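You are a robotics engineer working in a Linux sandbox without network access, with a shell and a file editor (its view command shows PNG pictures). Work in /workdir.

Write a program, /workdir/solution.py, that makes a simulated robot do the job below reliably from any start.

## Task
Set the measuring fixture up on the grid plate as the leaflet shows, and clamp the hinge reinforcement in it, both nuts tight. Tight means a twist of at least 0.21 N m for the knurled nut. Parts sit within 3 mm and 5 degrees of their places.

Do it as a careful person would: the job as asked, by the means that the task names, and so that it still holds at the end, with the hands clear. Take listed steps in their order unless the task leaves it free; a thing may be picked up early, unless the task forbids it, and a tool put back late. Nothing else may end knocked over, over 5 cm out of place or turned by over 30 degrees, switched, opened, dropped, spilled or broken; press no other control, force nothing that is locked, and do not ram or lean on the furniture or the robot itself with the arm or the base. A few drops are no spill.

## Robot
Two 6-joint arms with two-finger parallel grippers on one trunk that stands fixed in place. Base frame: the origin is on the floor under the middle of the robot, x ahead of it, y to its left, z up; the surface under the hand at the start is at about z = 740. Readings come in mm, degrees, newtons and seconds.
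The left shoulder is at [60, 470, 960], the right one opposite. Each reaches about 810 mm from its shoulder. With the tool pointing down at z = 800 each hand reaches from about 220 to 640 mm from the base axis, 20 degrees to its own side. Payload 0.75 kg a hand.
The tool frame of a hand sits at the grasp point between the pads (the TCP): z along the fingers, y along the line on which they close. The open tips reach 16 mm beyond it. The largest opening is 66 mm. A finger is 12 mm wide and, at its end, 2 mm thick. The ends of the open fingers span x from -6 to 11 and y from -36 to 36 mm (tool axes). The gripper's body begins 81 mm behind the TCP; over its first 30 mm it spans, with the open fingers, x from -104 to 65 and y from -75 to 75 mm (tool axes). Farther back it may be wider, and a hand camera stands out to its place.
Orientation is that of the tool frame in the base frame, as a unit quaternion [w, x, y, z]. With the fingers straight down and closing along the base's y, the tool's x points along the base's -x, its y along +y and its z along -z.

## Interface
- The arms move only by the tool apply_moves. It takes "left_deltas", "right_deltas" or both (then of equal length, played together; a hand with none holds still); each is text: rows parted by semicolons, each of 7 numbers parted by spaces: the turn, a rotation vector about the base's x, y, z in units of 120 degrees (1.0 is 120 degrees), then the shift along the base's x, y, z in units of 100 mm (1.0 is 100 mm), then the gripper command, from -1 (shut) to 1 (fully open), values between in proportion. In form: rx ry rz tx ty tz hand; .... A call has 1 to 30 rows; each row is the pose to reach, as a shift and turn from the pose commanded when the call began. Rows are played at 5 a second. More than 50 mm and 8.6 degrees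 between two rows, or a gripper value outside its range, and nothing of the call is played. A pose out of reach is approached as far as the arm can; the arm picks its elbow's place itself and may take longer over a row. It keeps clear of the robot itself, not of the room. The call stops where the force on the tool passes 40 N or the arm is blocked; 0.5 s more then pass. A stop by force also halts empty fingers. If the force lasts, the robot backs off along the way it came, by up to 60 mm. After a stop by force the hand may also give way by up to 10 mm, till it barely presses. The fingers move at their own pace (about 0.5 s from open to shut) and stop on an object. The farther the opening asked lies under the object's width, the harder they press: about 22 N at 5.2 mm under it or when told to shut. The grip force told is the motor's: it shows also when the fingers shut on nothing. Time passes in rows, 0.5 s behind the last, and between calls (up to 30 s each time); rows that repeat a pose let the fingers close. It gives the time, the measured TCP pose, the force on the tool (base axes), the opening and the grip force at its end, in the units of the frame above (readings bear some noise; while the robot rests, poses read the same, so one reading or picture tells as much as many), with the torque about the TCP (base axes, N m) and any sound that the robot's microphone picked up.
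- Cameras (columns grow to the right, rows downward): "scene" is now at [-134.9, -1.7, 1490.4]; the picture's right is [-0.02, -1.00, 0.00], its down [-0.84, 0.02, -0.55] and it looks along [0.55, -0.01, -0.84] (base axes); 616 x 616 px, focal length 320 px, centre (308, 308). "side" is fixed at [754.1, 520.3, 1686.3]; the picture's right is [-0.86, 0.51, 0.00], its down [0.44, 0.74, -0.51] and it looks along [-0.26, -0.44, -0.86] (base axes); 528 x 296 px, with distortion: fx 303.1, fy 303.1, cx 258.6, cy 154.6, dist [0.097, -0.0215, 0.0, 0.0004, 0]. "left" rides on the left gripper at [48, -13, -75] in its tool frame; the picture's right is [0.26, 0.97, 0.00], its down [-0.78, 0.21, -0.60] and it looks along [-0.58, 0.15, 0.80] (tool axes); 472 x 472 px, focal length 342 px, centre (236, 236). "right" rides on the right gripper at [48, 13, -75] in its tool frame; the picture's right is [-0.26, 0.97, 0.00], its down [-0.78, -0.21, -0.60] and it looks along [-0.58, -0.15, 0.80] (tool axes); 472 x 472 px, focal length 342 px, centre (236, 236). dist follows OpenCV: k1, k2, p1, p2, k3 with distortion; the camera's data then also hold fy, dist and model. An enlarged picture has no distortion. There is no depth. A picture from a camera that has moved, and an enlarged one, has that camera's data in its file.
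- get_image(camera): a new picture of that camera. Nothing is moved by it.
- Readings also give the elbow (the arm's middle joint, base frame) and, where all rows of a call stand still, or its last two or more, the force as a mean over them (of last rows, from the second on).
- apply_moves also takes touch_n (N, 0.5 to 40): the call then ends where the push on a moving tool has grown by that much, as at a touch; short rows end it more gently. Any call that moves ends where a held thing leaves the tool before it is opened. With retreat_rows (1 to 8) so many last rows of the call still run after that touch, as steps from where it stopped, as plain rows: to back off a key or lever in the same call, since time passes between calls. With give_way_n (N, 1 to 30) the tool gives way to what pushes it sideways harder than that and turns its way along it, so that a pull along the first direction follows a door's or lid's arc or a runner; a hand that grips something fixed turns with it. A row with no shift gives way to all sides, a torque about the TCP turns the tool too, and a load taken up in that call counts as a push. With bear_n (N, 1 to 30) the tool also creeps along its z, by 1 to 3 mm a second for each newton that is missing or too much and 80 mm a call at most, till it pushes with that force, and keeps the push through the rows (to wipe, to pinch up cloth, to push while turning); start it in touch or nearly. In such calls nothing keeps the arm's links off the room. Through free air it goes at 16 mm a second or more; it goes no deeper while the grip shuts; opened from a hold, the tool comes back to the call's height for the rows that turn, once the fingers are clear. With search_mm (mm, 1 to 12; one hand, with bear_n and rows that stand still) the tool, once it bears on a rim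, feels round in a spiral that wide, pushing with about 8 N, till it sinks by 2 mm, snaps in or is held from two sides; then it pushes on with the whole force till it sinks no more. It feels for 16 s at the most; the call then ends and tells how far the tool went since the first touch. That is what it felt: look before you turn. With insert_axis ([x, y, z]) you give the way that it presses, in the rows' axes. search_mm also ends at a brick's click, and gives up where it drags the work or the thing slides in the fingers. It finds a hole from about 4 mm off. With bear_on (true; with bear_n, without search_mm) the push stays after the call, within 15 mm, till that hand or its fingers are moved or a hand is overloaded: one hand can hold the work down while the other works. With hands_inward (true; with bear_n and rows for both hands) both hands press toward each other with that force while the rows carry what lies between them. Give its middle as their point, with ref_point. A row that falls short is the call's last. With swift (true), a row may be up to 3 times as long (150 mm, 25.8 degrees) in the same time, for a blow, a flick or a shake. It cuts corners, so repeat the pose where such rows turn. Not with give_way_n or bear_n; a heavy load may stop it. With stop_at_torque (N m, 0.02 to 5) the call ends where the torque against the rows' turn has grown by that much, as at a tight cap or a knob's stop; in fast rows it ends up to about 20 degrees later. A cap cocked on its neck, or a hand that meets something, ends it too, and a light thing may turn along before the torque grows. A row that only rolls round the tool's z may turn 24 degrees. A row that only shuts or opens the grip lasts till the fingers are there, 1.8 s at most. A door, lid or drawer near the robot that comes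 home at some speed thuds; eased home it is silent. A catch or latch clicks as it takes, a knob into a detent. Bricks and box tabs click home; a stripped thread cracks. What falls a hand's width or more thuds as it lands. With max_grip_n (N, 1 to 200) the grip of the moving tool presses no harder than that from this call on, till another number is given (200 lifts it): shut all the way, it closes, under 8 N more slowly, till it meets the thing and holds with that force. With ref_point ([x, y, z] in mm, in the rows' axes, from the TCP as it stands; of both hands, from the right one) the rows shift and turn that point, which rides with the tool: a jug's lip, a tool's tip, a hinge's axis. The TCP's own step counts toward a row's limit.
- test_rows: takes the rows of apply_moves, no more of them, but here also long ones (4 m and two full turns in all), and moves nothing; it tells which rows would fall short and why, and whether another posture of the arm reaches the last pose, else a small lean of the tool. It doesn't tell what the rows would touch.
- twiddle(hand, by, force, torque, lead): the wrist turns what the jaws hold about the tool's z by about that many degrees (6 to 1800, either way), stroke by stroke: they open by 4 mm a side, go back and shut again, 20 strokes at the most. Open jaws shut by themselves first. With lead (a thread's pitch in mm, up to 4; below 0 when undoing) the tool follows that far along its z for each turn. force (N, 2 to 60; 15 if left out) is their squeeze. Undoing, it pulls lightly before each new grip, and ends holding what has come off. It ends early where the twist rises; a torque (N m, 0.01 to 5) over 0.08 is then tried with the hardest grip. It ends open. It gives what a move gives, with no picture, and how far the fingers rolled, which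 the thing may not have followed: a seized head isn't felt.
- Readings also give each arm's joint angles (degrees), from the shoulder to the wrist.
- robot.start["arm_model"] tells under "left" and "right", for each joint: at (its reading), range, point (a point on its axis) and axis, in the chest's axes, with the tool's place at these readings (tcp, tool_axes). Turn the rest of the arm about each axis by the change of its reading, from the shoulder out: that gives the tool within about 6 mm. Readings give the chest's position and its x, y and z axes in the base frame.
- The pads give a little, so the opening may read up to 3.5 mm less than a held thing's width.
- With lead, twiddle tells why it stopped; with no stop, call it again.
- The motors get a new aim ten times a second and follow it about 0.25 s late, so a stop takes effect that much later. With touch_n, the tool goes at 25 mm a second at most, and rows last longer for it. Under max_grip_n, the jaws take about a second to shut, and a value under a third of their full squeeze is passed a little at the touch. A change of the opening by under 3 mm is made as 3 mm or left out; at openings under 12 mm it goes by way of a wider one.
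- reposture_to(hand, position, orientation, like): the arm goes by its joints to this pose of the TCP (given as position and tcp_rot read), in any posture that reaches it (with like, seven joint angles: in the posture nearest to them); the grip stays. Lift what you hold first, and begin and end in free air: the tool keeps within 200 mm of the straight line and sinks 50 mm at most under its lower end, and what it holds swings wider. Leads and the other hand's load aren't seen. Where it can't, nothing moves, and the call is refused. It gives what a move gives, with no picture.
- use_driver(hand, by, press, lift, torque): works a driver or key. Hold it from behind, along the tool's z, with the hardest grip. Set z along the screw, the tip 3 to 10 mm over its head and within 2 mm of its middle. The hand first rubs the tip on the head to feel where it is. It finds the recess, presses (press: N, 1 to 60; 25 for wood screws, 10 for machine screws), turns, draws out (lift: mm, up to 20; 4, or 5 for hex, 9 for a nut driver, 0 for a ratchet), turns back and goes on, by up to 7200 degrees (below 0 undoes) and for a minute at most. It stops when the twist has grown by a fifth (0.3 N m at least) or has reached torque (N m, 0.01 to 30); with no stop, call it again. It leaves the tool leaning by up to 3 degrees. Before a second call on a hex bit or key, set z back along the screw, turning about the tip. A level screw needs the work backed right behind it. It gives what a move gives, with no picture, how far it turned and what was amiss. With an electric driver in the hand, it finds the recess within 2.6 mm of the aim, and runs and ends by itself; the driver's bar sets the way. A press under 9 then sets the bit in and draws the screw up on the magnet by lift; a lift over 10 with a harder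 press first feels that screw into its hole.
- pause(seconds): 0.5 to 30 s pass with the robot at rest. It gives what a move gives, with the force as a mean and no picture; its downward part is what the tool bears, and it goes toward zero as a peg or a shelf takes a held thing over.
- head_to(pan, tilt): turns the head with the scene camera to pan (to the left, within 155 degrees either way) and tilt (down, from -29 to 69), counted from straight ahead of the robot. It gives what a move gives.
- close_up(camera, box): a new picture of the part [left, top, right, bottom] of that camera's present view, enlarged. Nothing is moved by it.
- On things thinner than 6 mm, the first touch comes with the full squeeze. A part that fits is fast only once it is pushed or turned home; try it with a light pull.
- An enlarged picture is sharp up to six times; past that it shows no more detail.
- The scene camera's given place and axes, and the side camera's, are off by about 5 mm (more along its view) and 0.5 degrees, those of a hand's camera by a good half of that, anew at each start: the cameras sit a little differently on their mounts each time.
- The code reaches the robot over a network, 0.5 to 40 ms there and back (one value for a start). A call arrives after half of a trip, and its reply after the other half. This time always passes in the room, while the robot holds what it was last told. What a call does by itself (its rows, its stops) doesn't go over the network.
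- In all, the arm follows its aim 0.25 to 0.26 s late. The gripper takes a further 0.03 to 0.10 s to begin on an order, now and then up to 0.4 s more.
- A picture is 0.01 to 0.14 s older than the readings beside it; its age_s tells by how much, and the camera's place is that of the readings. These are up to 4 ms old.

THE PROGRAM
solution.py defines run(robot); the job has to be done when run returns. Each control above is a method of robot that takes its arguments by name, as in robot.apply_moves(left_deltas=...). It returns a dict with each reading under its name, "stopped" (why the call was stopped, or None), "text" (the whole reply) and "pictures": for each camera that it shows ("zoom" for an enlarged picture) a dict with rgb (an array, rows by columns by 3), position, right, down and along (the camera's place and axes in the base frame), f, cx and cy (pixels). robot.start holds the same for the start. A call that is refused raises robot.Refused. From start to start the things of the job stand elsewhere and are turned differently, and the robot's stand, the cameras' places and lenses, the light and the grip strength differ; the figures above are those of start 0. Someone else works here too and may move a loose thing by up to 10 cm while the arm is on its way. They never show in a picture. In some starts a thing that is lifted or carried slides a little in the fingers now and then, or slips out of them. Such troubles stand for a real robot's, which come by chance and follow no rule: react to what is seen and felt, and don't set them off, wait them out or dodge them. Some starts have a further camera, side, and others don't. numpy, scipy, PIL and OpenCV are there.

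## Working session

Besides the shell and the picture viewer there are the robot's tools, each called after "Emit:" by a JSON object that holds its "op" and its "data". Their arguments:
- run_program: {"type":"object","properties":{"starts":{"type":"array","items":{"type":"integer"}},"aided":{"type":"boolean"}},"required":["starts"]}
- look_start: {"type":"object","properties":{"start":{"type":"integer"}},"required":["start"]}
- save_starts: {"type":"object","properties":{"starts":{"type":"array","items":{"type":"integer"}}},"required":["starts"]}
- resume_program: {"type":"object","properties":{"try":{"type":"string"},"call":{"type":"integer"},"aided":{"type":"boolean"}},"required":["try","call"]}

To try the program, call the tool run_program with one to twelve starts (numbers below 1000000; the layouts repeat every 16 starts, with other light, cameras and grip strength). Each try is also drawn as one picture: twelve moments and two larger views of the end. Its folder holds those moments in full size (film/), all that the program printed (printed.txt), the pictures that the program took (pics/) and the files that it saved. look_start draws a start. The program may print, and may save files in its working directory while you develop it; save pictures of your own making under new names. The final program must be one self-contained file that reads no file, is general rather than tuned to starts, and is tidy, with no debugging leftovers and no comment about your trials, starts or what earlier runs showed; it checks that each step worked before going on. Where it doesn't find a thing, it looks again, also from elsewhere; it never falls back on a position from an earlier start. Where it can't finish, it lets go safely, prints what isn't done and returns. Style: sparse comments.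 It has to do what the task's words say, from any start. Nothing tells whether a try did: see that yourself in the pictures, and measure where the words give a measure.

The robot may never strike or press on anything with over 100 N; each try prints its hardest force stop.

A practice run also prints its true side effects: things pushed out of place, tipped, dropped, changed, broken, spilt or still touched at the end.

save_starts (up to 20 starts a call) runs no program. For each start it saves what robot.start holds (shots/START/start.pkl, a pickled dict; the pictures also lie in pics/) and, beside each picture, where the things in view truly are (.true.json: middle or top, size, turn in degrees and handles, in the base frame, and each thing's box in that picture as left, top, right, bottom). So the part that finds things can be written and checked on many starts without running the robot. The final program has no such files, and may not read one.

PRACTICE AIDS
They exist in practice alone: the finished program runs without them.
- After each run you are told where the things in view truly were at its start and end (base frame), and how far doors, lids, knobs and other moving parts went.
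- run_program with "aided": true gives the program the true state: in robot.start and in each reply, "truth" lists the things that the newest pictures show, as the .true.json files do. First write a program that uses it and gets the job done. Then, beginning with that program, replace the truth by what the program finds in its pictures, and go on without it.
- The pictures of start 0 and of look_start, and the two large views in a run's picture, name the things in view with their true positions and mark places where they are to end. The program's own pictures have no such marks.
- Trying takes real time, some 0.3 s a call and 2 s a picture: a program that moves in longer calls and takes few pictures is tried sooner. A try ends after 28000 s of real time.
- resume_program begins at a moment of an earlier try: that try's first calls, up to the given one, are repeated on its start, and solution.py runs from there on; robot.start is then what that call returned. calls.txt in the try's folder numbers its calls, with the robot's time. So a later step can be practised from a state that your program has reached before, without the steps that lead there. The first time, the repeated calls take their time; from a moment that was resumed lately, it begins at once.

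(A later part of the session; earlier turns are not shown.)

```bash
cd /workdir && cat src/i_work.py
```

```text
# ---------------------------------------------------------------- taking and placing

PINCH = np.array([2.5, 0, 8])
LIFTING_TORQUE = 8.6
PROBES = np.vstack([[0, 0, 0], circle(1.2, count=6)[[3, 0, 2, 4, 1, 5]], circle(2.3, count=8)[[4, 0, 2, 6, 3, 5, 1, 7]]])


class Worker:
    """One hand's work with one part."""

    def __init__(self, cell, hand, part):
        self.cell, self.rig, self.arm, self.hand = cell, cell.rig, cell.arms[hand], hand
        self.part, self.shape = part, part.shape
        self.load, self.width, self.free_level = None, 0.0, 0.0

    def surroundings(self):
        near = [thing for thing in self.cell.others(self.part) if thing.distance(self.arm.tool.p) < 210]
        return near + jaws(self.arm.tool, self.arm.gap)

    def look_at_part(self, reach, anew=False):
        """The part's pose as seen within reach of where it was; anew, in whatever way it may rest."""
        part, shape, known = self.part, self.shape, self.surroundings()
        view = self.cell.close_up(self.hand, part.pose(shape.corners), reach + 2)
        if share_shown(part, view, known) < 0.3:
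            trace("hidden", share_shown(part, view, known), view=view, things=[part])  # dev
            return part.pose
        seen, others = find_near(part, view, known, reach), []
        if anew and part.depth and seen.score < 0.6:
            others = [find_near(Thing(shape, pose), view, known, 3) for pose in cocked(shape, part.pose)]
        elif anew and not part.depth and (seen.score < 0.6 or part.pose.lean > 45):
            other = explain(shape, view.project(part.pose(key_point(shape))), view, known + [Thing(PLATE, self.cell.plate)])
            others = [judge(shape, other.pose, view, known, CLOSELY)]
        seen = max([seen] + others, key=lambda thing: thing.score + (thing is seen) * (0.15 if part.depth else 0.04))
        trace("look", seen.middle - part.middle, wrap(seen.pose.yaw - part.pose.yaw), seen.score, view=view, things=[seen])  # dev
        if seen.score < SEEN:
            raise Absent("the %s is not where it was" % shape.name)
        pose = upright_like(seen.pose, shape, part.pose)
        shift, spin = seen.middle - part.middle, turn_of(pose.R @ part.pose.R.T)
        part.depth = max(seen.depth, part.depth * (norm(shift[:2]) < 6))
        if abs(shift[2]) < 3 and norm(spin[:2]) < 4:
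            part.pose = part.pose.turned(rz(spin[2]), part.middle).shifted(shift * [1, 1, 0])
        else:
            part.pose = pose
        return pose

    def way_in(self, stop, tool):
        """The shift from the tool's place at a stop to where the open hand comes from."""
        hover = Planner(self.rig, self.part, self.cell.things).approach(stop, self.hand, tool, self.width)[1]
        return (hover or tool.raised(0.8 * HOVER)).p - tool.p

    def grasp(self, leg):
        arm, planned, self.width = self.arm, self.part.pose, leg.hold.width
        relative, back = planned.inv() * leg.pick, self.way_in(leg.start, leg.pick)
        self.cell.park(but=self.hand)
        self.cell.go(arm, arm.joints(leg.pick.shifted(back)))
        seen = self.look_at_part(20, anew=True)
        distance, angle = apart(self.shape, seen, planned)
        if distance > 8 or angle > 10 or arm.joints(seen * relative, 0.3 * SPARE) is None:
            raise Surprise("the %s lies otherwise than thought" % self.shape.name)
        arm.opening, way, self.free_level = leg.start.opening(self.width), -unit(back), leg.pick.p[2] + 30
        arm.glide((seen * relative).shifted(0.75 * back))
        arm.glide((seen * relative).shifted(-24 * way), 8)
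        seen = self.look_at_part(5)
        miss = arm.settle((seen * relative).shifted(-3 * way), PINCH, way, 1.0)
        if miss > 4 or arm.advance(PINCH, (seen * relative)(PINCH), way)[0] > 2.5:
            raise Trouble("the hand does not get down to the %s" % self.shape.name)
        self.close(seen * planned.inv() * leg.start.pose)

    def close(self, pose):
        """Shuts the jaws on the part, which comes to about this pose, centred between them."""
        arm, held = self.arm, self.arm.tool.inv() * pose
        arm.grip(*np.arange(arm.opening - 6, self.width, -4), 0)
        trace("grasp", held(self.shape.middle), arm.gap, arm.squeeze)  # dev
        if abs(arm.gap + 1.2 - self.width) > 3.5:
            raise Trouble("the %s was missed" % self.shape.name)
        centre = self.shape.middle * [0, 0, 1] if self.shape is not HINGE else [0, 6, 10]
        self.load = Thing(self.shape, held.shifted([0, -held(centre)[1], 0]), 0.0)
        self.free_level, arm.burden = arm.tool.p[2] + self.part.depth + 25, MASSES.get(self.shape, 0.0)

    def draw_in(self):
        """Draws a heavy load along the table, to where the arm is strong enough to lift it."""
        arm, options = self.arm, []
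        obstacles = Obstacles([thing for thing in self.cell.others(self.part) if thing.distance(arm.tool.p) < 330])
        for swing in (0, -25, 25, -50, 50):
            way = -rz(azimuth_from(self.hand, arm.tool.p) + swing)[:, 0]
            for distance in range(0, 80, 4):
                tool = arm.tool.shifted(distance * way)
                q, bodies = arm.joints(tool), hand_bodies(self.hand, tool, arm.gap) + [Thing(self.shape, tool * self.load.pose)]
                if q is None or (distance and obstacles.clearance(bodies, 6, table=False) < 5):
                    break
                options.append((max(gravity_torques(self.hand, q)[1], LIFTING_TORQUE) + distance / 500, distance * way))
        by = min(options, key=lambda option: option[0])[1]
        if by.any():
            burden, arm.burden = arm.burden, 0.0
            arm.glide(arm.tool.shifted(by), 2)
            arm.burden = burden
            trace("drawn", by, gravity_torques(self.hand, arm.q)[1], arm.force)  # dev

    def lift(self):
        """Takes the load up; returns whether it is still held well."""
        grasped = self.load.pose
        if self.shape is HINGE and not self.part.depth:
            self.draw_in()
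        else:
            self.arm.glide(self.arm.tool.raised(self.part.depth + 8), 4)
        self.arm.hoist(self.free_level + 5 - self.arm.tool.p[2])
        self.look_in_hand()
        spans = [bearing_span(self.load.pose(face)) for _, width, face, _, _ in handles(self.shape) if width == self.width]
        trace("span", spans)  # dev
        return max(spans, default=9) > 3 or apart(self.shape, self.load.pose, grasped)[0] < 2.5

    def slid(self, pose, view, hiding):
        """The likeliest poses of the load if it has slid or tipped between the pads."""
        tool, shape, found = self.arm.tool, self.shape, []
        sight, part = unit(pose(shape.middle) - view.pose.p), chip(view, pose(shape.middle), shape.size + 16, 2.2)
        for depth, tip in itertools.product(np.arange(-12, 13, 3), np.arange(-24, 25, 6)):
            start = pose.turned(turn(tool.R[:, 1] * tip), tool(PINCH)).shifted(depth * sight)
            score, moved = slide(shape, start, part, 11, hiding, level=False)
            aside = (moved.p - start.p) @ tool.R[:, 1] + depth * sight @ tool.R[:, 1]
            found.append((score - 0.002 * aside ** 2, moved.shifted(-0.5 * aside * tool.R[:, 1])))
        return [pose for _, pose in sorted(found, key=lambda item: -item[0])[:4]]

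    def look_in_hand(self):
        """Finds how the load sits in the jaws; returns the picture."""
        tool, shape, hiding = self.arm.tool, self.shape, self.surroundings()
        if self.arm.gap < self.width - 6:
            raise Trouble("the %s has left the hand" % shape.name)
        known = tool * self.load.pose
        view = self.cell.close_up(self.hand, known(shape.corners), 13)
        usual = 0.9 * outline(shape, known, view, hiding)[3].sum() + 1

        def fit(pose, prior):
            pose, score, _ = refine(shape, pose, [chip(view, pose(shape.middle), shape.size + 4, 9)], (1.5, 1, 1.5, 1, 5, 1),
                                    hiding, prior, tool.R, prior.local(tool(PINCH)))
            return pose, score * min(1, outline(shape, pose, view, hiding)[3].sum() / usual) ** 0.6

        near = slide(shape, known, chip(view, known(shape.middle), shape.size + 8, 3), 4, hiding, level=False)[1]
        pose, score = fit(near, known)
        for _ in range(3):
            other, better = max((fit(start, start) for start in self.slid(pose, view, hiding)), key=lambda item: item[1])
            if better < score + 0.06:
                break
            trace("wide", score, better, apart(shape, other, pose))  # dev
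            pose, score = other, better
        held, pivot = upright_like(tool.inv() * pose, shape, self.load.pose), self.load.pose.local(PINCH)
        trace("in hand", score, held(pivot) - self.load.pose(pivot), turn_of(held.R @ self.load.pose.R.T),  # dev
              view=view, things=[Thing(shape, pose)])  # dev
        if score < SEEN:
            raise Trouble("the %s is not seen in the hand" % shape.name)
        self.load.pose = held
        return view

    def holding_at(self, pose):
        """The tool's pose that brings the load to a pose."""
        return pose * self.load.pose.inv()

    def offset(self, goal):
        return goal.inv() * self.arm.tool * self.load.pose

    def carry(self, goal, depth):
        self.free_level = 0.0
        self.cell.go(self.arm, self.arm.joints(self.holding_at(goal.raised(depth + 16))), self.load, [self.part])
        self.free_level = self.arm.tool.p[2]
        self.look_in_hand()

    def probes(self, goal):
        """The goal, then places around it."""
        return [goal.shifted(probe) for probe in PROBES @ rz(azimuth_from(self.hand, goal.p)).T]

    def enter(self, goal, depth):
        """Feels the load into its hole, or over its stud or pins."""
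        arm = self.arm
        for probe in self.probes(goal):
            arm.settle(self.holding_at(probe.raised(depth + 3)), self.load.pose.p, -UP)
            left, lead = arm.advance(self.load.pose.p, goal.p + UP * (depth - 4.5), -UP, 3.5)
            trace("enter", probe.p - goal.p, self.offset(goal).p - UP * depth, self.offset(goal).lean, lead)  # dev
            if left < 1.3:
                self.look_in_hand()
                if self.offset(goal).p[2] < depth - 2 and self.offset(goal).lean < 6:
                    return
            arm.glide(self.holding_at(goal.raised(depth + 14)), 6)
            self.look_in_hand()
        raise Trouble("the %s does not go in" % self.shape.name)

    def sink(self, goal):
        """Takes the entered load down to the goal."""
        arm = self.arm
        arm.shift(-UP * max(self.offset(goal).p[2] - 4, 0))
        left, lead = arm.advance(self.load.pose.p, goal.p, -UP, 7)
        trace("home", self.offset(goal).p, self.offset(goal).lean, lead, arm.force)  # dev
        if left > 3:
            raise Trouble("the %s sticks" % self.shape.name)

    def centre(self, goal, columns):
        """Takes the load's peg off the wall of its hole, from which a light part jumps when it is let go."""
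        for attempt in range(4):
            view, axis = self.look_in_hand(), goal.p
            hiding = jaws(self.arm.tool, self.arm.gap) + [Thing(self.shape, self.arm.tool * self.load.pose)]
            for column in columns:
                seen = judge(column.shape, column.pose, view, hiding, (1, 1, 0.3, 0.2, 0.2, 0.2))
                axis = axis + (seen.middle - column.middle) * (seen.score > SEEN)
            for trims in range(4):
                miss = axis - self.arm.tool(self.load.pose.p)
                trace("centre", attempt, miss, axis - goal.p)  # dev
                if norm(miss[:2]) < (0.3 if trims else 0.5):
                    break
                self.arm.trim(miss)
            if not trims:
                break

    def set_down(self, goal):
        """Takes the load straight down until it bears."""
        self.arm.glide(self.holding_at(goal.raised(4)), 6)
        _, lead = self.arm.advance(self.load.pose.p, goal.p - 2.5 * UP, -UP, 1.5)
        trace("down", self.offset(goal).p, self.offset(goal).lean, lead)  # dev
        self.arm.shift(UP * lead)

    def release(self, stop):
        """Lets go and withdraws."""
        self.part.pose, self.part.depth, self.part.vouched = stop.seat, stop.depth + stop.drop, False
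        self.load, self.arm.burden = None, 0.0
        self.arm.grip(self.width + JAW_PLAY)
        self.arm.glide(self.arm.tool.shifted(self.way_in(stop, self.arm.tool)), 10)
        self.free_level = 0.0

    def check(self):
        """Whether the part rests as it was meant to."""
        meant = self.part.pose
        if agree(self.shape, self.look_at_part(5, anew=True), meant):
            self.part.pose = meant
        return self.part.pose is meant

    def adapted(self, leg):
        """The leg, with a new posture of the hand if the load has moved in the jaws."""
        shift, angle = apart(self.shape, self.load.pose, leg.place.inv() * leg.stop.pose)
        if shift > 6 or angle > 9:
            trace("adapted", shift, angle)  # dev
            leg = self.best_leg([leg.stop], leg.stop.toll + BLOCKED)
        return leg

    def best_leg(self, stops, limit=np.inf):
        """The best way to bring the load, as it is held, to one of the stops."""
        planner = Planner(self.rig, self.part, self.cell.things, [Hold(self.load.pose.inv(), self.width, 0)])
        leg = planner.best_at(stops, limit, self.hand)[1]
        if leg is None:
            raise Trouble("the %s cannot be set down as it is held" % self.shape.name)
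        return leg

    def bring(self, leg):
        """Carries the load to over the leg's end; returns its pose at that end."""
        for _ in range(3):
            leg = self.adapted(leg)
            goal = upright_like(leg.stop.pose, self.shape, leg.place * self.load.pose)
            self.carry(goal, leg.stop.depth)
            if self.adapted(leg) is leg:
                return goal
        raise Trouble("the %s keeps turning in the hand" % self.shape.name)

    def place(self, leg):
        stop, goal = leg.stop, self.bring(leg)
        if not stop.depth:
            self.set_down(goal)
        else:
            self.enter(goal, stop.depth)
            self.sink(goal.raised(0 if stop.drop else 1.5))
            if self.shape in (PAD, PIN):
                self.centre(goal, [thing for thing in stop.seats if thing.shape in (GOLD, BLUE)])
        self.release(stop)
        return self.check()

    def straighten(self, stop):
        """Turns the load about its stud into its place."""
        aim = stop.seat
        for _ in range(4):
            self.arm.glide(self.holding_at(aim), 2)
            aim = aim * Pose(R=rz(-self.offset(stop.seat).yaw))
            trace("straighten", self.offset(stop.seat).yaw, self.arm.force)  # dev
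            if abs(self.offset(stop.seat).yaw) < 1:
                break
        self.release(stop)
        return self.check()

    def shove(self, leg):
        """Pushes another part along the table with the load."""
        arm, stop = self.arm, leg.stop
        start = upright_like(stop.pose, self.shape, leg.place * self.load.pose)
        self.carry(start, 5)
        arm.settle(self.holding_at(start), self.load.pose.p, -UP, 1.0)
        arm.glide(self.holding_at(start.shifted(stop.shove)), 3)
        stop.shoved.pose = stop.shoved.pose.shifted(stop.shove - 7 * unit(stop.shove))
        arm.glide(arm.tool.shifted(-5 * unit(stop.shove)), 3)
        arm.glide(arm.tool.raised(25))
        self.put_down()

    def nudge(self, leg):
        """Pushes the part along the table with the shut fingertips."""
        arm, planned, shove = self.arm, self.part.pose, leg.stop.shove
        self.cell.park(but=self.hand)
        self.cell.go(arm, arm.joints(leg.pick.raised(45)))
        seen = self.look_at_part(20, anew=True)
        if max(apart(self.shape, seen, planned)) > 5:
            raise Surprise("the %s lies otherwise than thought" % self.shape.name)
        start = leg.pick.shifted((seen(self.shape.middle) - planned(self.shape.middle)) * [1, 1, 0])
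        arm.grip(0)
        self.free_level = leg.pick.p[2] + 45
        arm.glide(start.raised(20))
        arm.settle(start.raised(8), TIP, -UP, 1.0)
        arm.advance(TIP, start(TIP), -UP)
        self.cell.forget(self.part)
        arm.glide(start.shifted(shove), 3)
        trace("nudged", arm.tool.p - start.p - shove)  # dev
        self.rise()
        arm.grip(OPEN / 2)

    def put_down(self):
        """Sets the load down at a free place."""
        self.look_in_hand()
        others = self.cell.others(self.part)
        Worker.place(self, self.best_leg(table_stops(self.shape, others, 8) + hole_stops(self.shape, others, self.cell.plate)))

    def move(self, leg):
        """Does a leg of the part's way; returns whether the part rests at its end."""
        if leg.hold is None:
            return self.nudge(leg)
        self.grasp(leg)
        if self.shape is FINGER and self.part.depth and norm(self.part.pose.p - leg.stop.seat.p) < 8:
            return self.straighten(leg.stop)
        if not self.lift():
            Worker.place(self, Leg(leg.hand, leg.hold, None, leg.pick, None, leg.start))
            raise Surprise("the %s slid in the hand" % self.shape.name)
        return self.shove(leg) if leg.stop.shoved else self.place(leg)

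    def rise(self):
        if self.arm.tool.p[2] < self.free_level - 2:
            self.arm.glide(self.arm.tool.raised(self.free_level - self.arm.tool.p[2]), 5)

    def back_out(self):
        """After trouble, leaves the hand empty and free."""
        arm = self.arm
        for _ in range(4):
            if not self.load or arm.gap < self.width - 6:
                break
            try:
                self.rise()
                self.put_down()
            except Trouble as trouble:
                trace("TROUBLE again", str(trouble))  # dev
                arm.setbacks.append(arm.tool)
        if self.load and arm.gap > self.width - 6:
            self.lower()
        if self.load:
            self.cell.forget(self.part)
            self.load, arm.burden = None, 0.0
        arm.grip(max(arm.opening, arm.gap + JAW_PLAY, self.width + JAW_PLAY))
        with contextlib.suppress(Trouble):
            self.rise()

    def lower(self):
        """Takes the load straight down onto whatever is below."""
        with contextlib.suppress(Trouble):
            self.arm.glide(self.arm.tool.raised(-6), 2)
            for _ in range(6):
                if self.arm.advance(PINCH, UP * TABLE, -UP, 7)[1] > 7:
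                    break


# ---------------------------------------------------------------- running a nut down its stud

PITCH, KNURL, STRIDE, TIGHT = 1.25, 28.0, 4.0, 0.21


def wrench_hold(tilt):
    """The tool's pose in the nut's frame for turning it, the fingertips clear of what it clamps."""
    R = tool_axes(0, tilt)
    tool = Pose(-R @ [2.5, 0, 10], R)
    return tool.raised(5.5 - tool(EXTREMES[:4])[:, 2].min())


class NutRunner(Worker):
    """Turns a nut by strokes of the leaning hand about the stud."""

    def swing(self, seat, hand, hold, heights):
        """The longest run of the nut's turns, falling, through which a hand can follow it in this hold."""
        arm = self.cell.arms[hand]
        obstacles = Obstacles([thing for thing in self.cell.others(self.part) if thing.distance(seat.p) < 330])
        centre = azimuth_from(hand, seat.p) - heading(hold.R[:, 2] if abs(hold.R[2, 2]) < 0.99 else -hold.R[:, 0])

        def free(angle):
            tools = [Pose(seat.p + UP * height, rz(angle)) * hold for height in heights]
            q = arm.joints(tools[0], SPARE)
            if q is None or q[2] < 49 or q[4] < 14 or abs(q[[3, 5]]).max() > 150:
                return False
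            bodies = [hand_bodies(hand, tool, KNURL + JAW_PLAY) for tool in tools]
            return all(obstacles.clearance(body[2:], 6) > 5 and obstacles.clearance(body[:2], 4) > 3 for body in bodies)

        angles = centre + np.arange(60, -61, -STRIDE)
        return max((list(run) for ok, run in itertools.groupby(angles, free) if ok), key=len, default=[])

    def arc(self, seat, hold, angles, height):
        poses = [Pose(seat.p + UP * (height + PITCH * (angle - angles[0]) / 360), rz(angle)) * hold for angle in angles]
        path = [q for q in map(self.arm.joints, poses) if q is not None]
        if len(path) < 3:
            raise Trouble("the %s hand cannot turn the nut" % self.hand)
        return path

    def place(self, leg):
        """Starts the nut on its thread."""
        seat, height = leg.stop.pose, leg.stop.depth
        now = (self.adapted(leg).place * self.load.pose).yaw
        angles = self.swing(seat, self.hand, self.load.pose.inv(), [height - 2])
        angles = angles if len(angles) > 3 else now + np.arange(10, -11, -STRIDE)
        trace("swing", len(angles))  # dev
        goal = Pose(seat.p, rz(angles[0]))
        self.carry(goal, height)
        return self.start(goal, height, angles)

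    def start(self, goal, height, angles):
        """Presses the nut on and turns it, until a light pull leaves it there."""
        arm = self.arm
        for probe in self.probes(goal):
            arm.settle(self.holding_at(probe.raised(height + 3)), self.load.pose.p, -UP)
            arm.advance(self.load.pose.p, goal.p + UP * (height - 4), -UP)
            arm.follow(self.arc(probe, self.load.pose.inv(), angles, height - 3))
            arm.glide(arm.tool.raised(4), 2)
            self.look_in_hand()
            trace("pulled", self.offset(goal).p - UP * height, arm.force)  # dev
            if self.offset(goal).p[2] < height - 0.5:
                arm.glide(arm.tool.raised(-1), 2)
                self.release(Stop(goal.raised(self.offset(goal).p[2])))
                self.part.depth = 4
                return True
            arm.glide(arm.tool.raised(12), 4)
        raise Trouble("the nut does not take its thread")

    def best_swing(self, seat):
        """The hand, hold and turns for the longest strokes."""
        def merit(way):
            hand, hold, angles = way
            tool = Pose(seat.p, rz(np.mean(angles or [0]))) * hold
            return min(len(angles), 22) + hold.lean / 30 - self.cell.arms[hand].misgivings(tool.p, tool.R)

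        return max(((hand, hold, self.swing(seat, hand, hold, [0, 8]))
                    for hand in SIDE for hold in map(wrench_hold, (25, 30, 35, *range(38, 60, 2)))), key=merit)

    def height(self, seat):
        """How high the nut stands over its seat, by a look."""
        view = self.cell.close_up(self.hand, self.part.pose(NUT.corners), 10)
        hiding = self.surroundings()
        seen = max((judge(NUT, seat.raised(rise), view, hiding, (0.6, 0.6, 3, 0.1, 0.1, 0.1)) for rise in range(11)),
                   key=lambda thing: thing.score)
        trace("nut", seen.pose.p - seat.p, seen.score, view=view, things=[seen])  # dev
        if seen.score < SEEN:
            raise Absent("the nut is not seen on its stud")
        self.part.pose = seat.raised(max(seen.pose.p[2] - seat.p[2], 0))
        return self.part.pose.p[2] - seat.p[2]

    def stroke(self, seat, hold, angles, height, **options):
        """Grips, turns, lets go and swings back; returns how far the hand turned and whether the twist stopped it."""
        arm, path = self.arm, self.arc(seat, hold, angles, height)
        arm.grip(0)
        if abs(arm.gap + 1.2 - KNURL) > 3.5:
            raise Trouble("the nut was missed")
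        before = arm.tool
        stopped = arm.follow(path[1:], **options)
        turned = -turn_of(arm.tool.R @ before.R.T)[2]
        trace("stroke", (arm.tool * hold.inv()).p - seat.p - UP * height, turned, arm.moment[2], arm.force, arm.gap, arm.squeeze)  # dev
        arm.grip(KNURL + JAW_PLAY)
        if arm.follow([q for q, angle in zip(path, angles) if angles[0] - angle < max(turned - 2, 1)][::-1]):
            raise Trouble("the %s hand was stopped" % self.hand)
        return turned, "torque" in (stopped or "")

    def spin(self, seat, hold, angles, height, drop):
        """Strokes for the nut to sink by drop, or until it keeps resisting."""
        sunk, stalls = 0.0, 0
        while sunk < drop and stalls < 3:
            turned, stalled = self.stroke(seat, hold, angles, max(height - sunk, 0), stop_at_torque=0.3)
            sunk, stalls = sunk + PITCH * max(turned, 10) / 360, (stalls + 1) * stalled

    def tighten(self, seat, hold, angles):
        """Turns with the whole grip until the nut meets the wanted twist twice running."""
        for _ in range(5):
            for _ in range(3):
                self.stroke(seat, hold, angles, 0)
            if all(self.stroke(seat, hold, angles, 0, stop_at_torque=TIGHT)[1] for _ in range(2)):
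                return True
        return False

    def take_position(self, seat):
        """Brings the open jaws around the nut; returns the hold and the turns of a stroke."""
        self.hand, hold, angles = self.best_swing(seat)
        trace("strokes", self.hand, 180 - hold.lean, len(angles))  # dev
        if len(angles) < 4:
            raise Trouble("no hand has room to turn the nut")
        arm = self.arm = self.cell.arms[self.hand]
        first = Pose(self.part.pose.p, rz(angles[0])) * hold
        self.cell.park(but=self.hand)
        self.cell.go(arm, arm.joints(first.raised(30)))
        arm.opening, self.free_level = KNURL + JAW_PLAY, first.p[2] + 30
        arm.glide(first.raised(20), 8)
        arm.glide(first, 4)
        stretched = min(q[2] for q in self.arc(seat, hold, angles, 0)) < 53
        return hold, np.linspace(angles[0], angles[-1], len(angles) if stretched else len(angles) // 2 + 1)

    def run_down(self, seat):
        """Turns the nut down to its seat and tight; returns whether the twist was felt."""
        hold, angles = self.take_position(seat)
        heights = [self.height(seat)]
        while heights[-1] > 1.5:
            self.spin(seat, hold, angles, heights[-1], min(2.5, heights[-1] - 0.5))
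            heights.append(self.height(seat))
            if len(heights) > 3 and heights[-4] - heights[-1] < 1:
                self.part.placed = heights[-1] < 8.5
                raise Trouble("the nut does not go down")
        self.spin(seat, hold, angles, heights[-1], heights[-1] + 0.5)
        felt = self.tighten(seat, hold, angles[angles > angles[0] - 50])
        if self.height(seat) > 1.5:
            raise Trouble("the nut is not down")
        self.rise()
        return felt
```

```bash
cd /workdir && cat dev/tr.sh && dev/tr.sh 043_start50 760 960 "" | cut -c1-190 | head -120
```

```text
#!/bin/bash
# tr.sh run from to [grep]
grep -v ' ck ' /workdir/runs/$1/trace.txt | awk -v a=${2:-0} -v b=${3:-99999} '$1>=a && $1<=b' | grep -E "${4:-.}" | sed 's/ [0-9]*s / /; s/; the commanded.*//; s/stopped in row//; s/-\?0\.0[0-9]/0/g; s/\(\.[0-9]\)[0-9]\([] ]\|$\)/\1\2/g' | cut -c1-140
761 look [0.6 -0.4 -0.2] 0.1 0.5
763 settle [-0.6 0 -0.2]
766 grasp [5.2 -0.7 12.8] 26.4 19.7
769 in hand 0.6 [0.9 -0.2 -1.3] [-0.2 0.3 0.2]
769 span (9.04)
769 swing 11
772 in hand 0.7 [0 0.2 0.2] [0 -0.2 0.1]
774 settle [-0.6 -1.2 0]
776 settle [1.3 -0.6 0]
778 settle [-2.3 0.3 0]
780 settle [0.9 1.6 0]
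782 settle [0.8 0.5 0]
787 in hand 0.6 [-0.2 -0.2 0.6] [0.2 0.4 -0.2]
787 pulled [-0.6 -0.6 -2.2] [-8.0 -10.5 -8.9]
796 inspect clamp finger [-0.4 -0.6 0.1] 0 0.9
796 strokes right 52.0 13
800 nut [0.3 0.7 7.8] 0.4
802 stroke [0.7 0.1 -1.9] 47.5 0.3 [-13.6 -20.0 2.5] 26.4 20
806 stroke [1.7 0.6 1.3] 47.9 0.3 [-16.2 -22.6 4.3] 27.2 20.2
810 stroke [1.6 0.4 0.7] 47.8 0.3 [-11.8 -18.8 2.4] 26.4 20.3
814 stroke [2.2 0.5 -0.3] 47.3 0.3 [-13.3 -19.6 2.1] 26.0 20.5
818 stroke [2.2 0.5 1.1] 47.9 0.2 [-14.2 -20.5 4.7] 27.2 20.4
822 STOP  5 (right hand): the force on the tool passed its limit at 40 N (the readings are from after the stop)
822 stroke [1.1 1.4 0.3] 17.2 -0.1 [-8.8 -5.0 -2.6] 27.2 20
827 stroke [1.0 0.3 1.1] 47.4 0.3 [-13.1 -20.7 4.0] 26.0 20.1
831 stroke [1.2 0.3 0.8] 47.8 0.2 [-16.6 -22.0 4.5] 27.2 20.2
835 stroke [0.4 0.1 0.3] 47.8 0.3 [-15.5 -21.7 4.0] 27.2 19.7
839 stroke [0.3 0 1.0] 47.8 0.3 [-13.3 -18.9 3.0] 26.0 19.4
843 stroke [0.3 0 -0.1] 47.8 0.3 [-15.5 -21.0 4.2] 27.2 20.2
847 stroke [0.2 -0.2 -0.1] 47.7 0.3 [-14.7 -20.7 3.1] 27.2 20.2
851 stroke [0.7 0.1 0.3] 47.7 0.4 [-12.2 -18.5 2.3] 26.0 19.9
855 stroke [0.8 0.1 0.5] 48.0 0.2 [-9.9 -14.6 3.2] 27.2 19.4
859 stroke [0.7 0.1 0.8] 47.5 0.3 [-16.8 -21.5 4.0] 27.2 20.3
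863 stroke [0.6 0 1.0] 47.9 0.3 [-15.7 -21.3 4.3] 26.0 20.1
866 nut [0.3 0.6 5.5] 0.5
868 STOP  7 (right hand): the force on the tool passed its limit at 40 N (the readings are from after the stop)
868 stroke [0.4 0.4 0] 19.8 -0.1 [-9.2 -6.8 -3.2] 26.8 20.2
873 stroke [0.6 0.2 -0.6] 47.5 0.3 [-14.6 -20.3 3.3] 26.4 20.2
877 stroke [1.3 0.4 1.0] 47.9 0.3 [-10.5 -15.7 3.8] 26.0 19.9
881 stroke [0.3 0.1 1.5] 47.6 0.3 [-16.3 -21.1 4.5] 26.4 20
885 stroke [0.7 0.1 0.5] 47.7 0.3 [-16.1 -21.8 4.2] 27.2 19.9
889 stroke [0 -0.1 -0.4] 48.1 0.3 [-14.0 -20.5 3.1] 26.8 19.9
893 stroke [0.9 0.3 0.5] 48.0 0.3 [-12.6 -19.9 3.1] 26.4 20
897 stroke [0.8 0 0.7] 47.8 0.3 [-12.7 -19.6 2.9] 27.2 19.9
901 stroke [0.4 0 0.3] 47.8 0.3 [-15.3 -20.1 4.1] 26.8 19.9
905 stroke [0.9 0.1 0.8] 47.6 0.4 [-14.8 -19.9 3.1] 26.0 20
909 stroke [0.8 0.3 1.2] 47.6 0.3 [-16.4 -21.2 5.7] 26.4 19.7
913 stroke [0 -0.2 0] 47.6 0.3 [-14.8 -20.7 3.2] 27.2 19.5
917 STOP  7 (right hand): the force on the tool passed its limit at 40 N (the readings are from after the stop)
917 stroke [0.8 0.9 0] 19.6 -0.1 [-4.6 -2.8 -2.3] 26.4 20.1
922 stroke [0.2 0 0.4] 47.8 0.3 [-14.6 -21.2 4.1] 27.2 20.1
926 stroke [1.5 0.3 0.8] 47.8 0.3 [-12.0 -18.6 2.8] 26.4 20.2
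930 stroke [1.2 0.2 1.0] 47.7 0.3 [-16.5 -21.1 3.5] 26.4 19.9
934 stroke [0.7 0.1 1.2] 47.8 0.3 [-12.1 -18.5 3.7] 27.2 20.2
937 nut [0.3 0.7 2.7] 0.4
939 stroke [0.6 0 1.1] 47.6 0.2 [-15.5 -20.4 4.4] 26.8 19.9
943 stroke [0 0 0.2] 47.7 0.2 [-14.3 -21.0 3.6] 26.4 20
947 stroke [0 0 0] 47.6 0.1 [-20.5 -25.9 5.1] 27.2 19.9
951 stroke [0.2 0 0.4] 47.8 0.3 [-16.2 -24.0 4.8] 27.2 19.9
955 stroke [0.4 0.1 0.6] 47.7 0.3 [-14.4 -21.5 3.8] 26.0 19.5
959 stroke [0.6 -0.1 0.2] 47.7 0.4 [-15.7 -21.4 3.1] 26.8 19.7
```

```bash
cd /workdir && cat src/c_arm.py
```

```text
# ---------------------------------------------------------------- moving the soft arms

LIMITS = np.array([[-170, 170], [-100, 69.7], [34, 172], [-170, 170], [6, 123], [-172, 172]])
SPARE = np.array([3, 0.8, 4, 5, 3, 4])
PLAY = np.array([0.12, 0.54, 0.38, 0.08, 0.17, 0.1])
SAG = np.array([0, -0.198, -0.1, -1, -0.5, 0])
YIELD = np.array([0, -0.39, 0, -1, -1.9, 0])
OPEN = 66.0


class Trouble(Exception):
    """A step did not go as planned."""


class Surprise(Trouble):
    """A closer look calls for a new plan."""


class Absent(Trouble):
    """A part is not seen in its place."""


class Stuck(Trouble):
    """No way to go on is seen."""


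def within_limits(q, spare=0):
    return ((q >= LIMITS[:, 0] + spare) & (q <= LIMITS[:, 1] - spare)).all(-1)


def strain(q):
    """How awkward a posture is; endless beyond the limits."""
    shoulder, elbow, roll, pitch, spin = np.moveaxis(q[..., 1:], -1, 0)
    cost = ((np.maximum(shoulder - 64, 0) / 4) ** 2 + (np.maximum(68 - elbow, 0) / 14) ** 2 + (roll / 90) ** 2
            + (np.maximum(30 - pitch, 0) / 16) ** 2 + (np.maximum(pitch - 95, 0) / 25) ** 2 + (spin / 140) ** 2)
    return np.where(within_limits(q), cost, np.inf)


def joint_line(hand, start, goal, step=40.0):
    """Joint angles after start up to the goal, eased in and out, about step mm a row at most."""
    probe = [fk(hand, start + (goal - start) * t) for t in np.linspace(0, 1, 7)]
    length = max(max(norm(b.p - a.p), 5.4 * norm(turn_of(b.R @ a.R.T))) for a, b in zip(probe, probe[1:]))
    count = int(np.ceil(max(6 * length, 4 * abs(goal - start).max(), 1) / step))
    paces = np.r_[0.5, np.ones(count - 1), 0.5] if count > 1 else np.ones(1)
    return [start + (goal - start) * t for t in np.cumsum(paces) / paces.sum()]


class Arm:
    """One arm. Its commands lead the wanted joint angles by the joints' friction and sag."""

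    def __init__(self, rig, hand):
        self.rig, self.hand = rig, hand
        self.opening, self.burden, self.setbacks = OPEN, 0.0, []
        self.read(rig.robot.start)
        self.aim, self.adrift = fk(hand, self.q), True

    def read(self, reply):
        self.q = read_joints(reply, self.hand)
        self.gap = float(reply[self.hand + "_finger_gap"])
        self.squeeze = float(reply[self.hand + "_grasp_force"])
        self.force, self.moment = (np.array(reply[self.hand + name]) for name in ("_wrist_force", "_moment"))

    @property
    def tool(self):
        return self.rig.calibration.tool(self.hand, self.q)

    def joints(self, pose, spare=0):
        q = self.rig.calibration.joints(self.hand, pose)
        return q if within_limits(q, spare) else None

    def misgivings(self, p, R):
        """A cost for tool poses like those at which something went wrong."""
        return sum(2.5 * (norm(p - pose.p) < 50) * np.exp(((R * pose.R).sum((-1, -2)) - 3) / 0.1) for pose in self.setbacks)

    def lead(self, q, way):
        torques, burden = gravity_torques(self.hand, q), -0.00981 * self.burden * np.degrees(jacobian(self.hand, q)[2])
        return q + SAG * torques + YIELD * burden + way * (PLAY + [0, 0.088 * torques[1], 0, 0, 0, 0])

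    def drags(self, start, goal):
        """Whether the stretched arm draws back, in which its friction reads almost as a collision."""
        return goal[1] < start[1] and start[2] < min(goal[2], 50 + 70 * self.burden)

    def by_turns(self, start, goal):
        """Joint angles at which to stop on the way, so that the shoulder lifts before the elbow bends."""
        if not self.drags(start, goal):
            return []
        share = min(1, (51 + 70 * self.burden - start[2]) / (goal[2] - start[2]))
        bent = start + share * (goal - start)
        lifted = bent + [0, -0.6, start[2] - bent[2] - 0.4, 0, 0, 0]
        lifted[4] += bent[2] - start[2]
        return [np.clip(lifted, *LIMITS.T), bent]

    def anchor(self, q=None):
        """Goes by the joints to q, which also makes the commanded pose known again."""
        q = self.lead(self.q if q is None else q, 0)
        self.aim, self.adrift = fk(self.hand, q), False
        x, y, z, w = Rotation.from_matrix(self.aim.R).as_quat()
        self.rig.call("reposture_to", hand=self.hand, position=self.aim.p.tolist(),
                      orientation=[float(w), float(x), float(y), float(z)], like=np.insert(q, 2, 0).tolist())

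    def send(self, poses, openings=None, **options):
        """Plays commanded poses as rows; returns why the robot stopped, or None."""
        rows = list(zip(poses, openings or [self.opening] * len(poses)))
        for batch in (rows[k:k + 30] for k in range(0, len(rows), 30)):
            text = "; ".join(" ".join(f"{v:.6f}" for v in (*turn_of(pose.R @ self.aim.R.T) / 120,
                                                           *(pose.p - self.aim.p) / 100, 2 * opening / OPEN - 1))
                             for pose, opening in batch)
            reply = self.rig.call("apply_moves", **{self.hand + "_deltas": text}, **options)
            self.aim = batch[-1][0]
            if reply["stopped"] or "out of reach" in reply["text"]:
                self.adrift = True
                trace("STOP out of reach", self.q) if not reply["stopped"] else None  # dev
                return reply["stopped"] or "out of reach"
        return None

    def follow(self, path, **options):
        """Goes through these joint angles; returns why the robot stopped, or None."""
        if self.adrift:
            self.anchor()
        poses, at, way = [self.aim], self.q, np.zeros(6)
        for q in path:
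            moving = abs(q - at) > 0.03
            way, at = np.where(moving, np.sign(q - at), way), np.where(moving, q, at)
            last, pose = poses[-1], fk(self.hand, self.lead(q, way))
            spin = turn_of(pose.R @ last.R.T)
            count = max(1, int(np.ceil(max(norm(pose.p - last.p) / 49, norm(spin) / 8.4))))
            poses += [Pose(last.p + (pose.p - last.p) * t, turn(spin * t) @ last.R) for t in np.arange(1, count + 1) / count]
        stopped = self.send(poses[1:], **options)
        if norm(fk(self.hand, self.q).p - fk(self.hand, path[-1]).p) > 13:
            trace("adrift", fk(self.hand, self.q).p - fk(self.hand, path[-1]).p) if not stopped else None  # dev
            self.adrift = True
        return stopped

    def through(self, poses):
        path = [self.joints(pose) for pose in poses]
        if any(q is None for q in path):
            raise Trouble("the %s hand cannot reach" % self.hand)
        return path

    def line(self, goal, step=12.0):
        """Joint angles along the straight way of the tool to the goal."""
        start = self.tool
        spin = turn_of(goal.R @ start.R.T)
        count = int(np.ceil(max(norm(goal.p - start.p), 4 * norm(spin), 0.1) / step))
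        return self.through(Pose(start.p + (goal.p - start.p) * t, turn(spin * t) @ start.R)
                            for t in np.arange(1, count + 1) / count)

    def glide(self, goal, step=12.0):
        for pace in (step, 2.0, 1.0):
            start, path = self.q, self.line(goal, pace)
            if not self.follow(path):
                return
            if not self.drags(start, path[-1]):
                break
        raise Trouble("the %s hand was stopped" % self.hand)

    def hoist(self, height):
        """Raises the tool; a stretched arm lets it drift outward, with the elbow still."""
        goal = self.tool.raised(height)
        q, out = self.joints(goal), unit((goal.p - SHOULDER[self.hand]) * [1, 1, 0])
        if q is not None and self.drags(self.q, q):
            rate = np.linalg.solve(jacobian(self.hand, q), np.r_[out, 0, 0, 0])[2]
            goal = goal.shifted(out * np.clip((self.q[2] - 0.3 - q[2]) / rate, 0, 0.35 * height))
        self.glide(goal, 6)

    def shift(self, by, step=4.0):
        """Moves the command without a turn, which the arm follows most truly; returns why it stopped, or None."""
        count = max(1, int(np.ceil(norm(by) / step)))
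        return self.send([self.aim.shifted(by * t) for t in np.arange(1, count + 1) / count])

    def trim(self, by):
        """Moves the tool a little sideways by the wrist alone, which has the least friction."""
        command, weights = ik(self.hand, self.aim.p, self.aim.R), np.array([[1, 1, 0.35, 0.4, 0.4, 0.4]]).T
        command[3:] += np.linalg.lstsq(weights * jacobian(self.hand, self.q)[:, 3:], np.r_[by[:2], np.zeros(4)], rcond=None)[0]
        self.send([fk(self.hand, command)])

    def settle(self, goal, point, way, within=0.7):
        """Comes to the goal along a way, and anew until a point of the tool lies true across that way; returns its miss."""
        bias = np.zeros(3)
        for attempt in range(6):
            for back in (9, 14, 19, 24):
                self.glide(goal.shifted(bias - back * way), 8)
                if (goal(point) - self.tool(point)) @ way > 4:
                    break
            self.glide(goal.shifted(bias), 3)
            miss = across(goal(point) - self.tool(point), way)
            trace("settle", miss)  # dev
            if norm(miss) < within + 0.12 * attempt:
                break
            bias += 0.6 * miss
        return norm(miss)

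    def advance(self, point, goal, way, press=3.0):
        """Takes a point of the tool along a way as far as the goal, unless the command runs press mm ahead.

        Returns the way left and that lead."""
        lead = 0.0
        for _ in range(12):
            ahead = (goal - self.tool(point)) @ way
            if ahead < 0.6 or lead > press:
                break
            step = np.clip(ahead, 1.1, 4.5)
            stopped = self.shift(step * way, 2.3)
            lead = press + 1 if stopped else max(0.0, lead + step - ahead + (goal - self.tool(point)) @ way)
        return (goal - self.tool(point)) @ way, lead

    def grip(self, *openings):
        """Takes the jaws through these openings."""
        openings = [min(opening, OPEN) for opening in openings + openings[-1:]]
        self.opening = openings[-1]
        self.send([self.aim] * len(openings), openings)


class Rig:
    """The robot with its two arms and its cameras."""

    def __init__(self, robot):
        self.robot = robot
        self.calibration = Calibration(Pose())
        self.arms = {hand: Arm(self, hand) for hand in SIDE}
        self.lenses = {name: View(picture) for name, picture in robot.start["pictures"].items()}

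    def call(self, name, **arguments):
        try:
            reply = getattr(self.robot, name)(**arguments)
        except self.robot.Refused as refusal:
            raise Trouble("the robot refused: %s" % refusal) from refusal
        if "left_position" in reply:
            for arm in self.arms.values():
                arm.read(reply)
        return reply

    def camera(self, name):
        if name in SIDE:
            return self.arms[name].tool * self.calibration.mount(name)
        return self.lenses[name].pose

    def picture(self, name):
        view = View(self.call("get_image", camera=name)["pictures"][name])
        if name in SIDE:
            view.pose = self.camera(name)
        return view

    def close_up(self, name, points, margin=10.0, most=6.0):
        """An enlarged picture of what lies within margin mm of the points."""
        lens, pose = self.lenses[name], self.camera(name)
        points = np.reshape(points, (-1, 3))
        uv = lens.project(points, pose)
        extra = margin * lens.f / max(pose.local(points)[:, 2].min(), 30)
        side = lens.size.min()
        half = np.clip(np.ptp(uv, axis=0).max() / 2 + extra, side / most / 2, side / 2)
        if half > 0.45 * side and name in SIDE:
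            return self.picture(name)
        middle = np.clip((uv.min(0) + uv.max(0)) / 2 + 0.5, half, lens.size - half)
        reply = self.call("close_up", camera=name, box=np.r_[middle - half, middle + half].tolist())
        view = View(reply["pictures"]["zoom"])
        view.pose = pose
        return view
```

```bash
cd /workdir && dev/tr.sh 043_start50 960 1300 "" | cut -c1-120 | awk '{print}' | sed 's/stroke \[[^]]*\]/s/' | head -110; grep -i -E "nut|twist|torque" runs/043_start50/printed.txt | head
```

```text
963 s 47.8 0.3 [-14.9 -21.0 4.7] 27.2 19.7
967 s 47.8 0.3 [-14.0 -20.0 3.4] 26.0 20
971 s 47.8 0.3 [-15.3 -20.9 3.7] 26.8 20.2
975 s 47.6 0.3 [-14.3 -21.4 4.3] 27.2 19.8
979 s 47.8 0.2 [-18.0 -23.4 5.8] 26.4 20.3
983 s 47.9 0.2 [-17.2 -23.3 5.4] 26.4 19.9
987 s 47.6 0.3 [-12.8 -19.0 4.4] 27.2 19.7
991 s 47.8 0.3 [-18.3 -23.3 5.4] 26.8 20.1
994 nut [0.3 0.7 0.6] 0.4
996 s 47.4 0.4 [-16.0 -22.2 3.7] 26.8 20.4
1000 s 47.7 0.4 [-16.2 -22.9 5.3] 27.2 20.1
1004 s 47.2 0.4 [-16.0 -21.3 6.1] 27.2 20
1008 s 47.7 0.4 [-16.0 -21.6 4.8] 27.2 20.1
1012 s 47.5 0.3 [-16.8 -22.4 6.2] 27.2 20.6
1016 s 47.8 0.4 [-17.4 -22.2 4.9] 27.2 20.3
1020 s 47.3 0.4 [-17.1 -23.2 5.3] 27.2 19.8
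1024 s 47.4 0.4 [-16.7 -23.0 5.4] 27.2 19.6
1028 s 47.4 0.3 [-17.5 -23.6 5.1] 27.2 19.8
1032 s 47.4 0.4 [-17.1 -22.4 5.1] 27.2 20.2
1036 s 47.4 0.5 [-17.9 -22.8 4.6] 27.2 20.2
1040 s 47.4 0.4 [-15.7 -21.7 4.3] 27.2 20.2
1044 s 47.4 0.4 [-18.1 -24.1 5.5] 27.2 20.3
1048 s 47.4 0.5 [-14.8 -20.2 4.9] 27.2 20.2
1052 s 47.2 0.4 [-17.0 -22.8 4.4] 27.2 20.2
1056 s 47.1 0.4 [-16.8 -23.3 4.7] 27.2 20.4
1060 s 47.2 0.4 [-17.2 -22.1 5.1] 27.2 19.7
1064 s 47.4 0.4 [-16.0 -21.5 4.5] 27.2 19.6
1068 s 47.2 0.5 [-16.7 -22.2 5.7] 27.2 20.2
1072 s 47.2 0.4 [-17.1 -22.2 5.0] 27.2 19.9
1076 s 47.5 0.5 [-16.6 -21.9 4.4] 27.2 19.7
1080 s 47.2 0.4 [-14.6 -21.3 4.6] 27.2 19.6
1084 s 47.7 0.5 [-17.1 -23.1 5.4] 27.2 19.7
1088 s 47.6 0.5 [-16.7 -22.9 6.2] 27.2 19.7
1092 s 47.6 0.4 [-15.6 -21.1 4.5] 27.2 20.2
1096 s 47.5 0.4 [-17.1 -23.0 4.9] 27.2 20.2
1100 STOP  3 (right hand): the torque grew by the amount asked
1100 s 2.8 -0.1 [-18.4 -10.0 -1.5] 27.2 20.3
1105 s 47.8 0.4 [-17.0 -23.0 5.7] 27.2 20.6
1108 nut [0.3 0.6 0.6] 0.4
1115 inspect clamp finger [-0.8 0.2 0.4] -0.8 0.9
1118 inspect clamp finger [0 -0.5 0.1] -0.6 0.9
1122 ===== reference sphere 3.6 ((left 50)) 0
1124 look [0 -0.5 -0.3] 0.2 0.6
1127 look [0.3 0.2 0] 0 0.6
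1129 settle [-0.2 0 0]
1131 grasp [14.5 0.3 1.9] 16.8 19.2
1134 in hand 0.7 [-0.6 0 -1.8] [0 0.3 0]
1134 span (16.13)
1138 in hand 0.6 [0 0 0] [0 -0.1 0]
1140 settle [0 -0.2 0]
1142 enter [0 0 0] [0.1 0 -4.6] 0 0.4
1143 in hand 0.7 [0 0 0] [0 -0.1 0.1]
1145 home [-0.1 0.4 -0.4] 0.1 0 [-10.6 11.2 7.3]
1148 look [-0.5 -0.4 -0.4] 0.9 0.7
1152 ===== reference sphere 3.8 ((left 45)) 0
1154 look [0.4 -0.3 0] 0.1 0.7
1157 look [-0.3 0 0] -0.3 0.7
1159 settle [1.0 0.8 0.8]
1161 settle [0.1 0.5 0]
1163 grasp [19.4 0.2 29.9] 23.6 19.7
1166 in hand 0.6 [0.3 0 0.2] [0.6 -0.3 -0.6]
1166 span (0)
1169 in hand 0.7 [0 0 0] [0 0 0]
1171 settle [-0.2 0.1 0]
1173 enter [0 0 0] [0 0.3 -4.8] 0.4 0
1174 in hand 0.6 [0 0 0] [0 -0.2 0]
1177 home [0.3 0.1 -0.5] 0.3 0.3 [-5.1 5.6 5.8]
1180 look [-0.9 0.4 -0.3] -1.0 0.7
A nut is down and was turned with the whole grip, but its twist was not felt.
```

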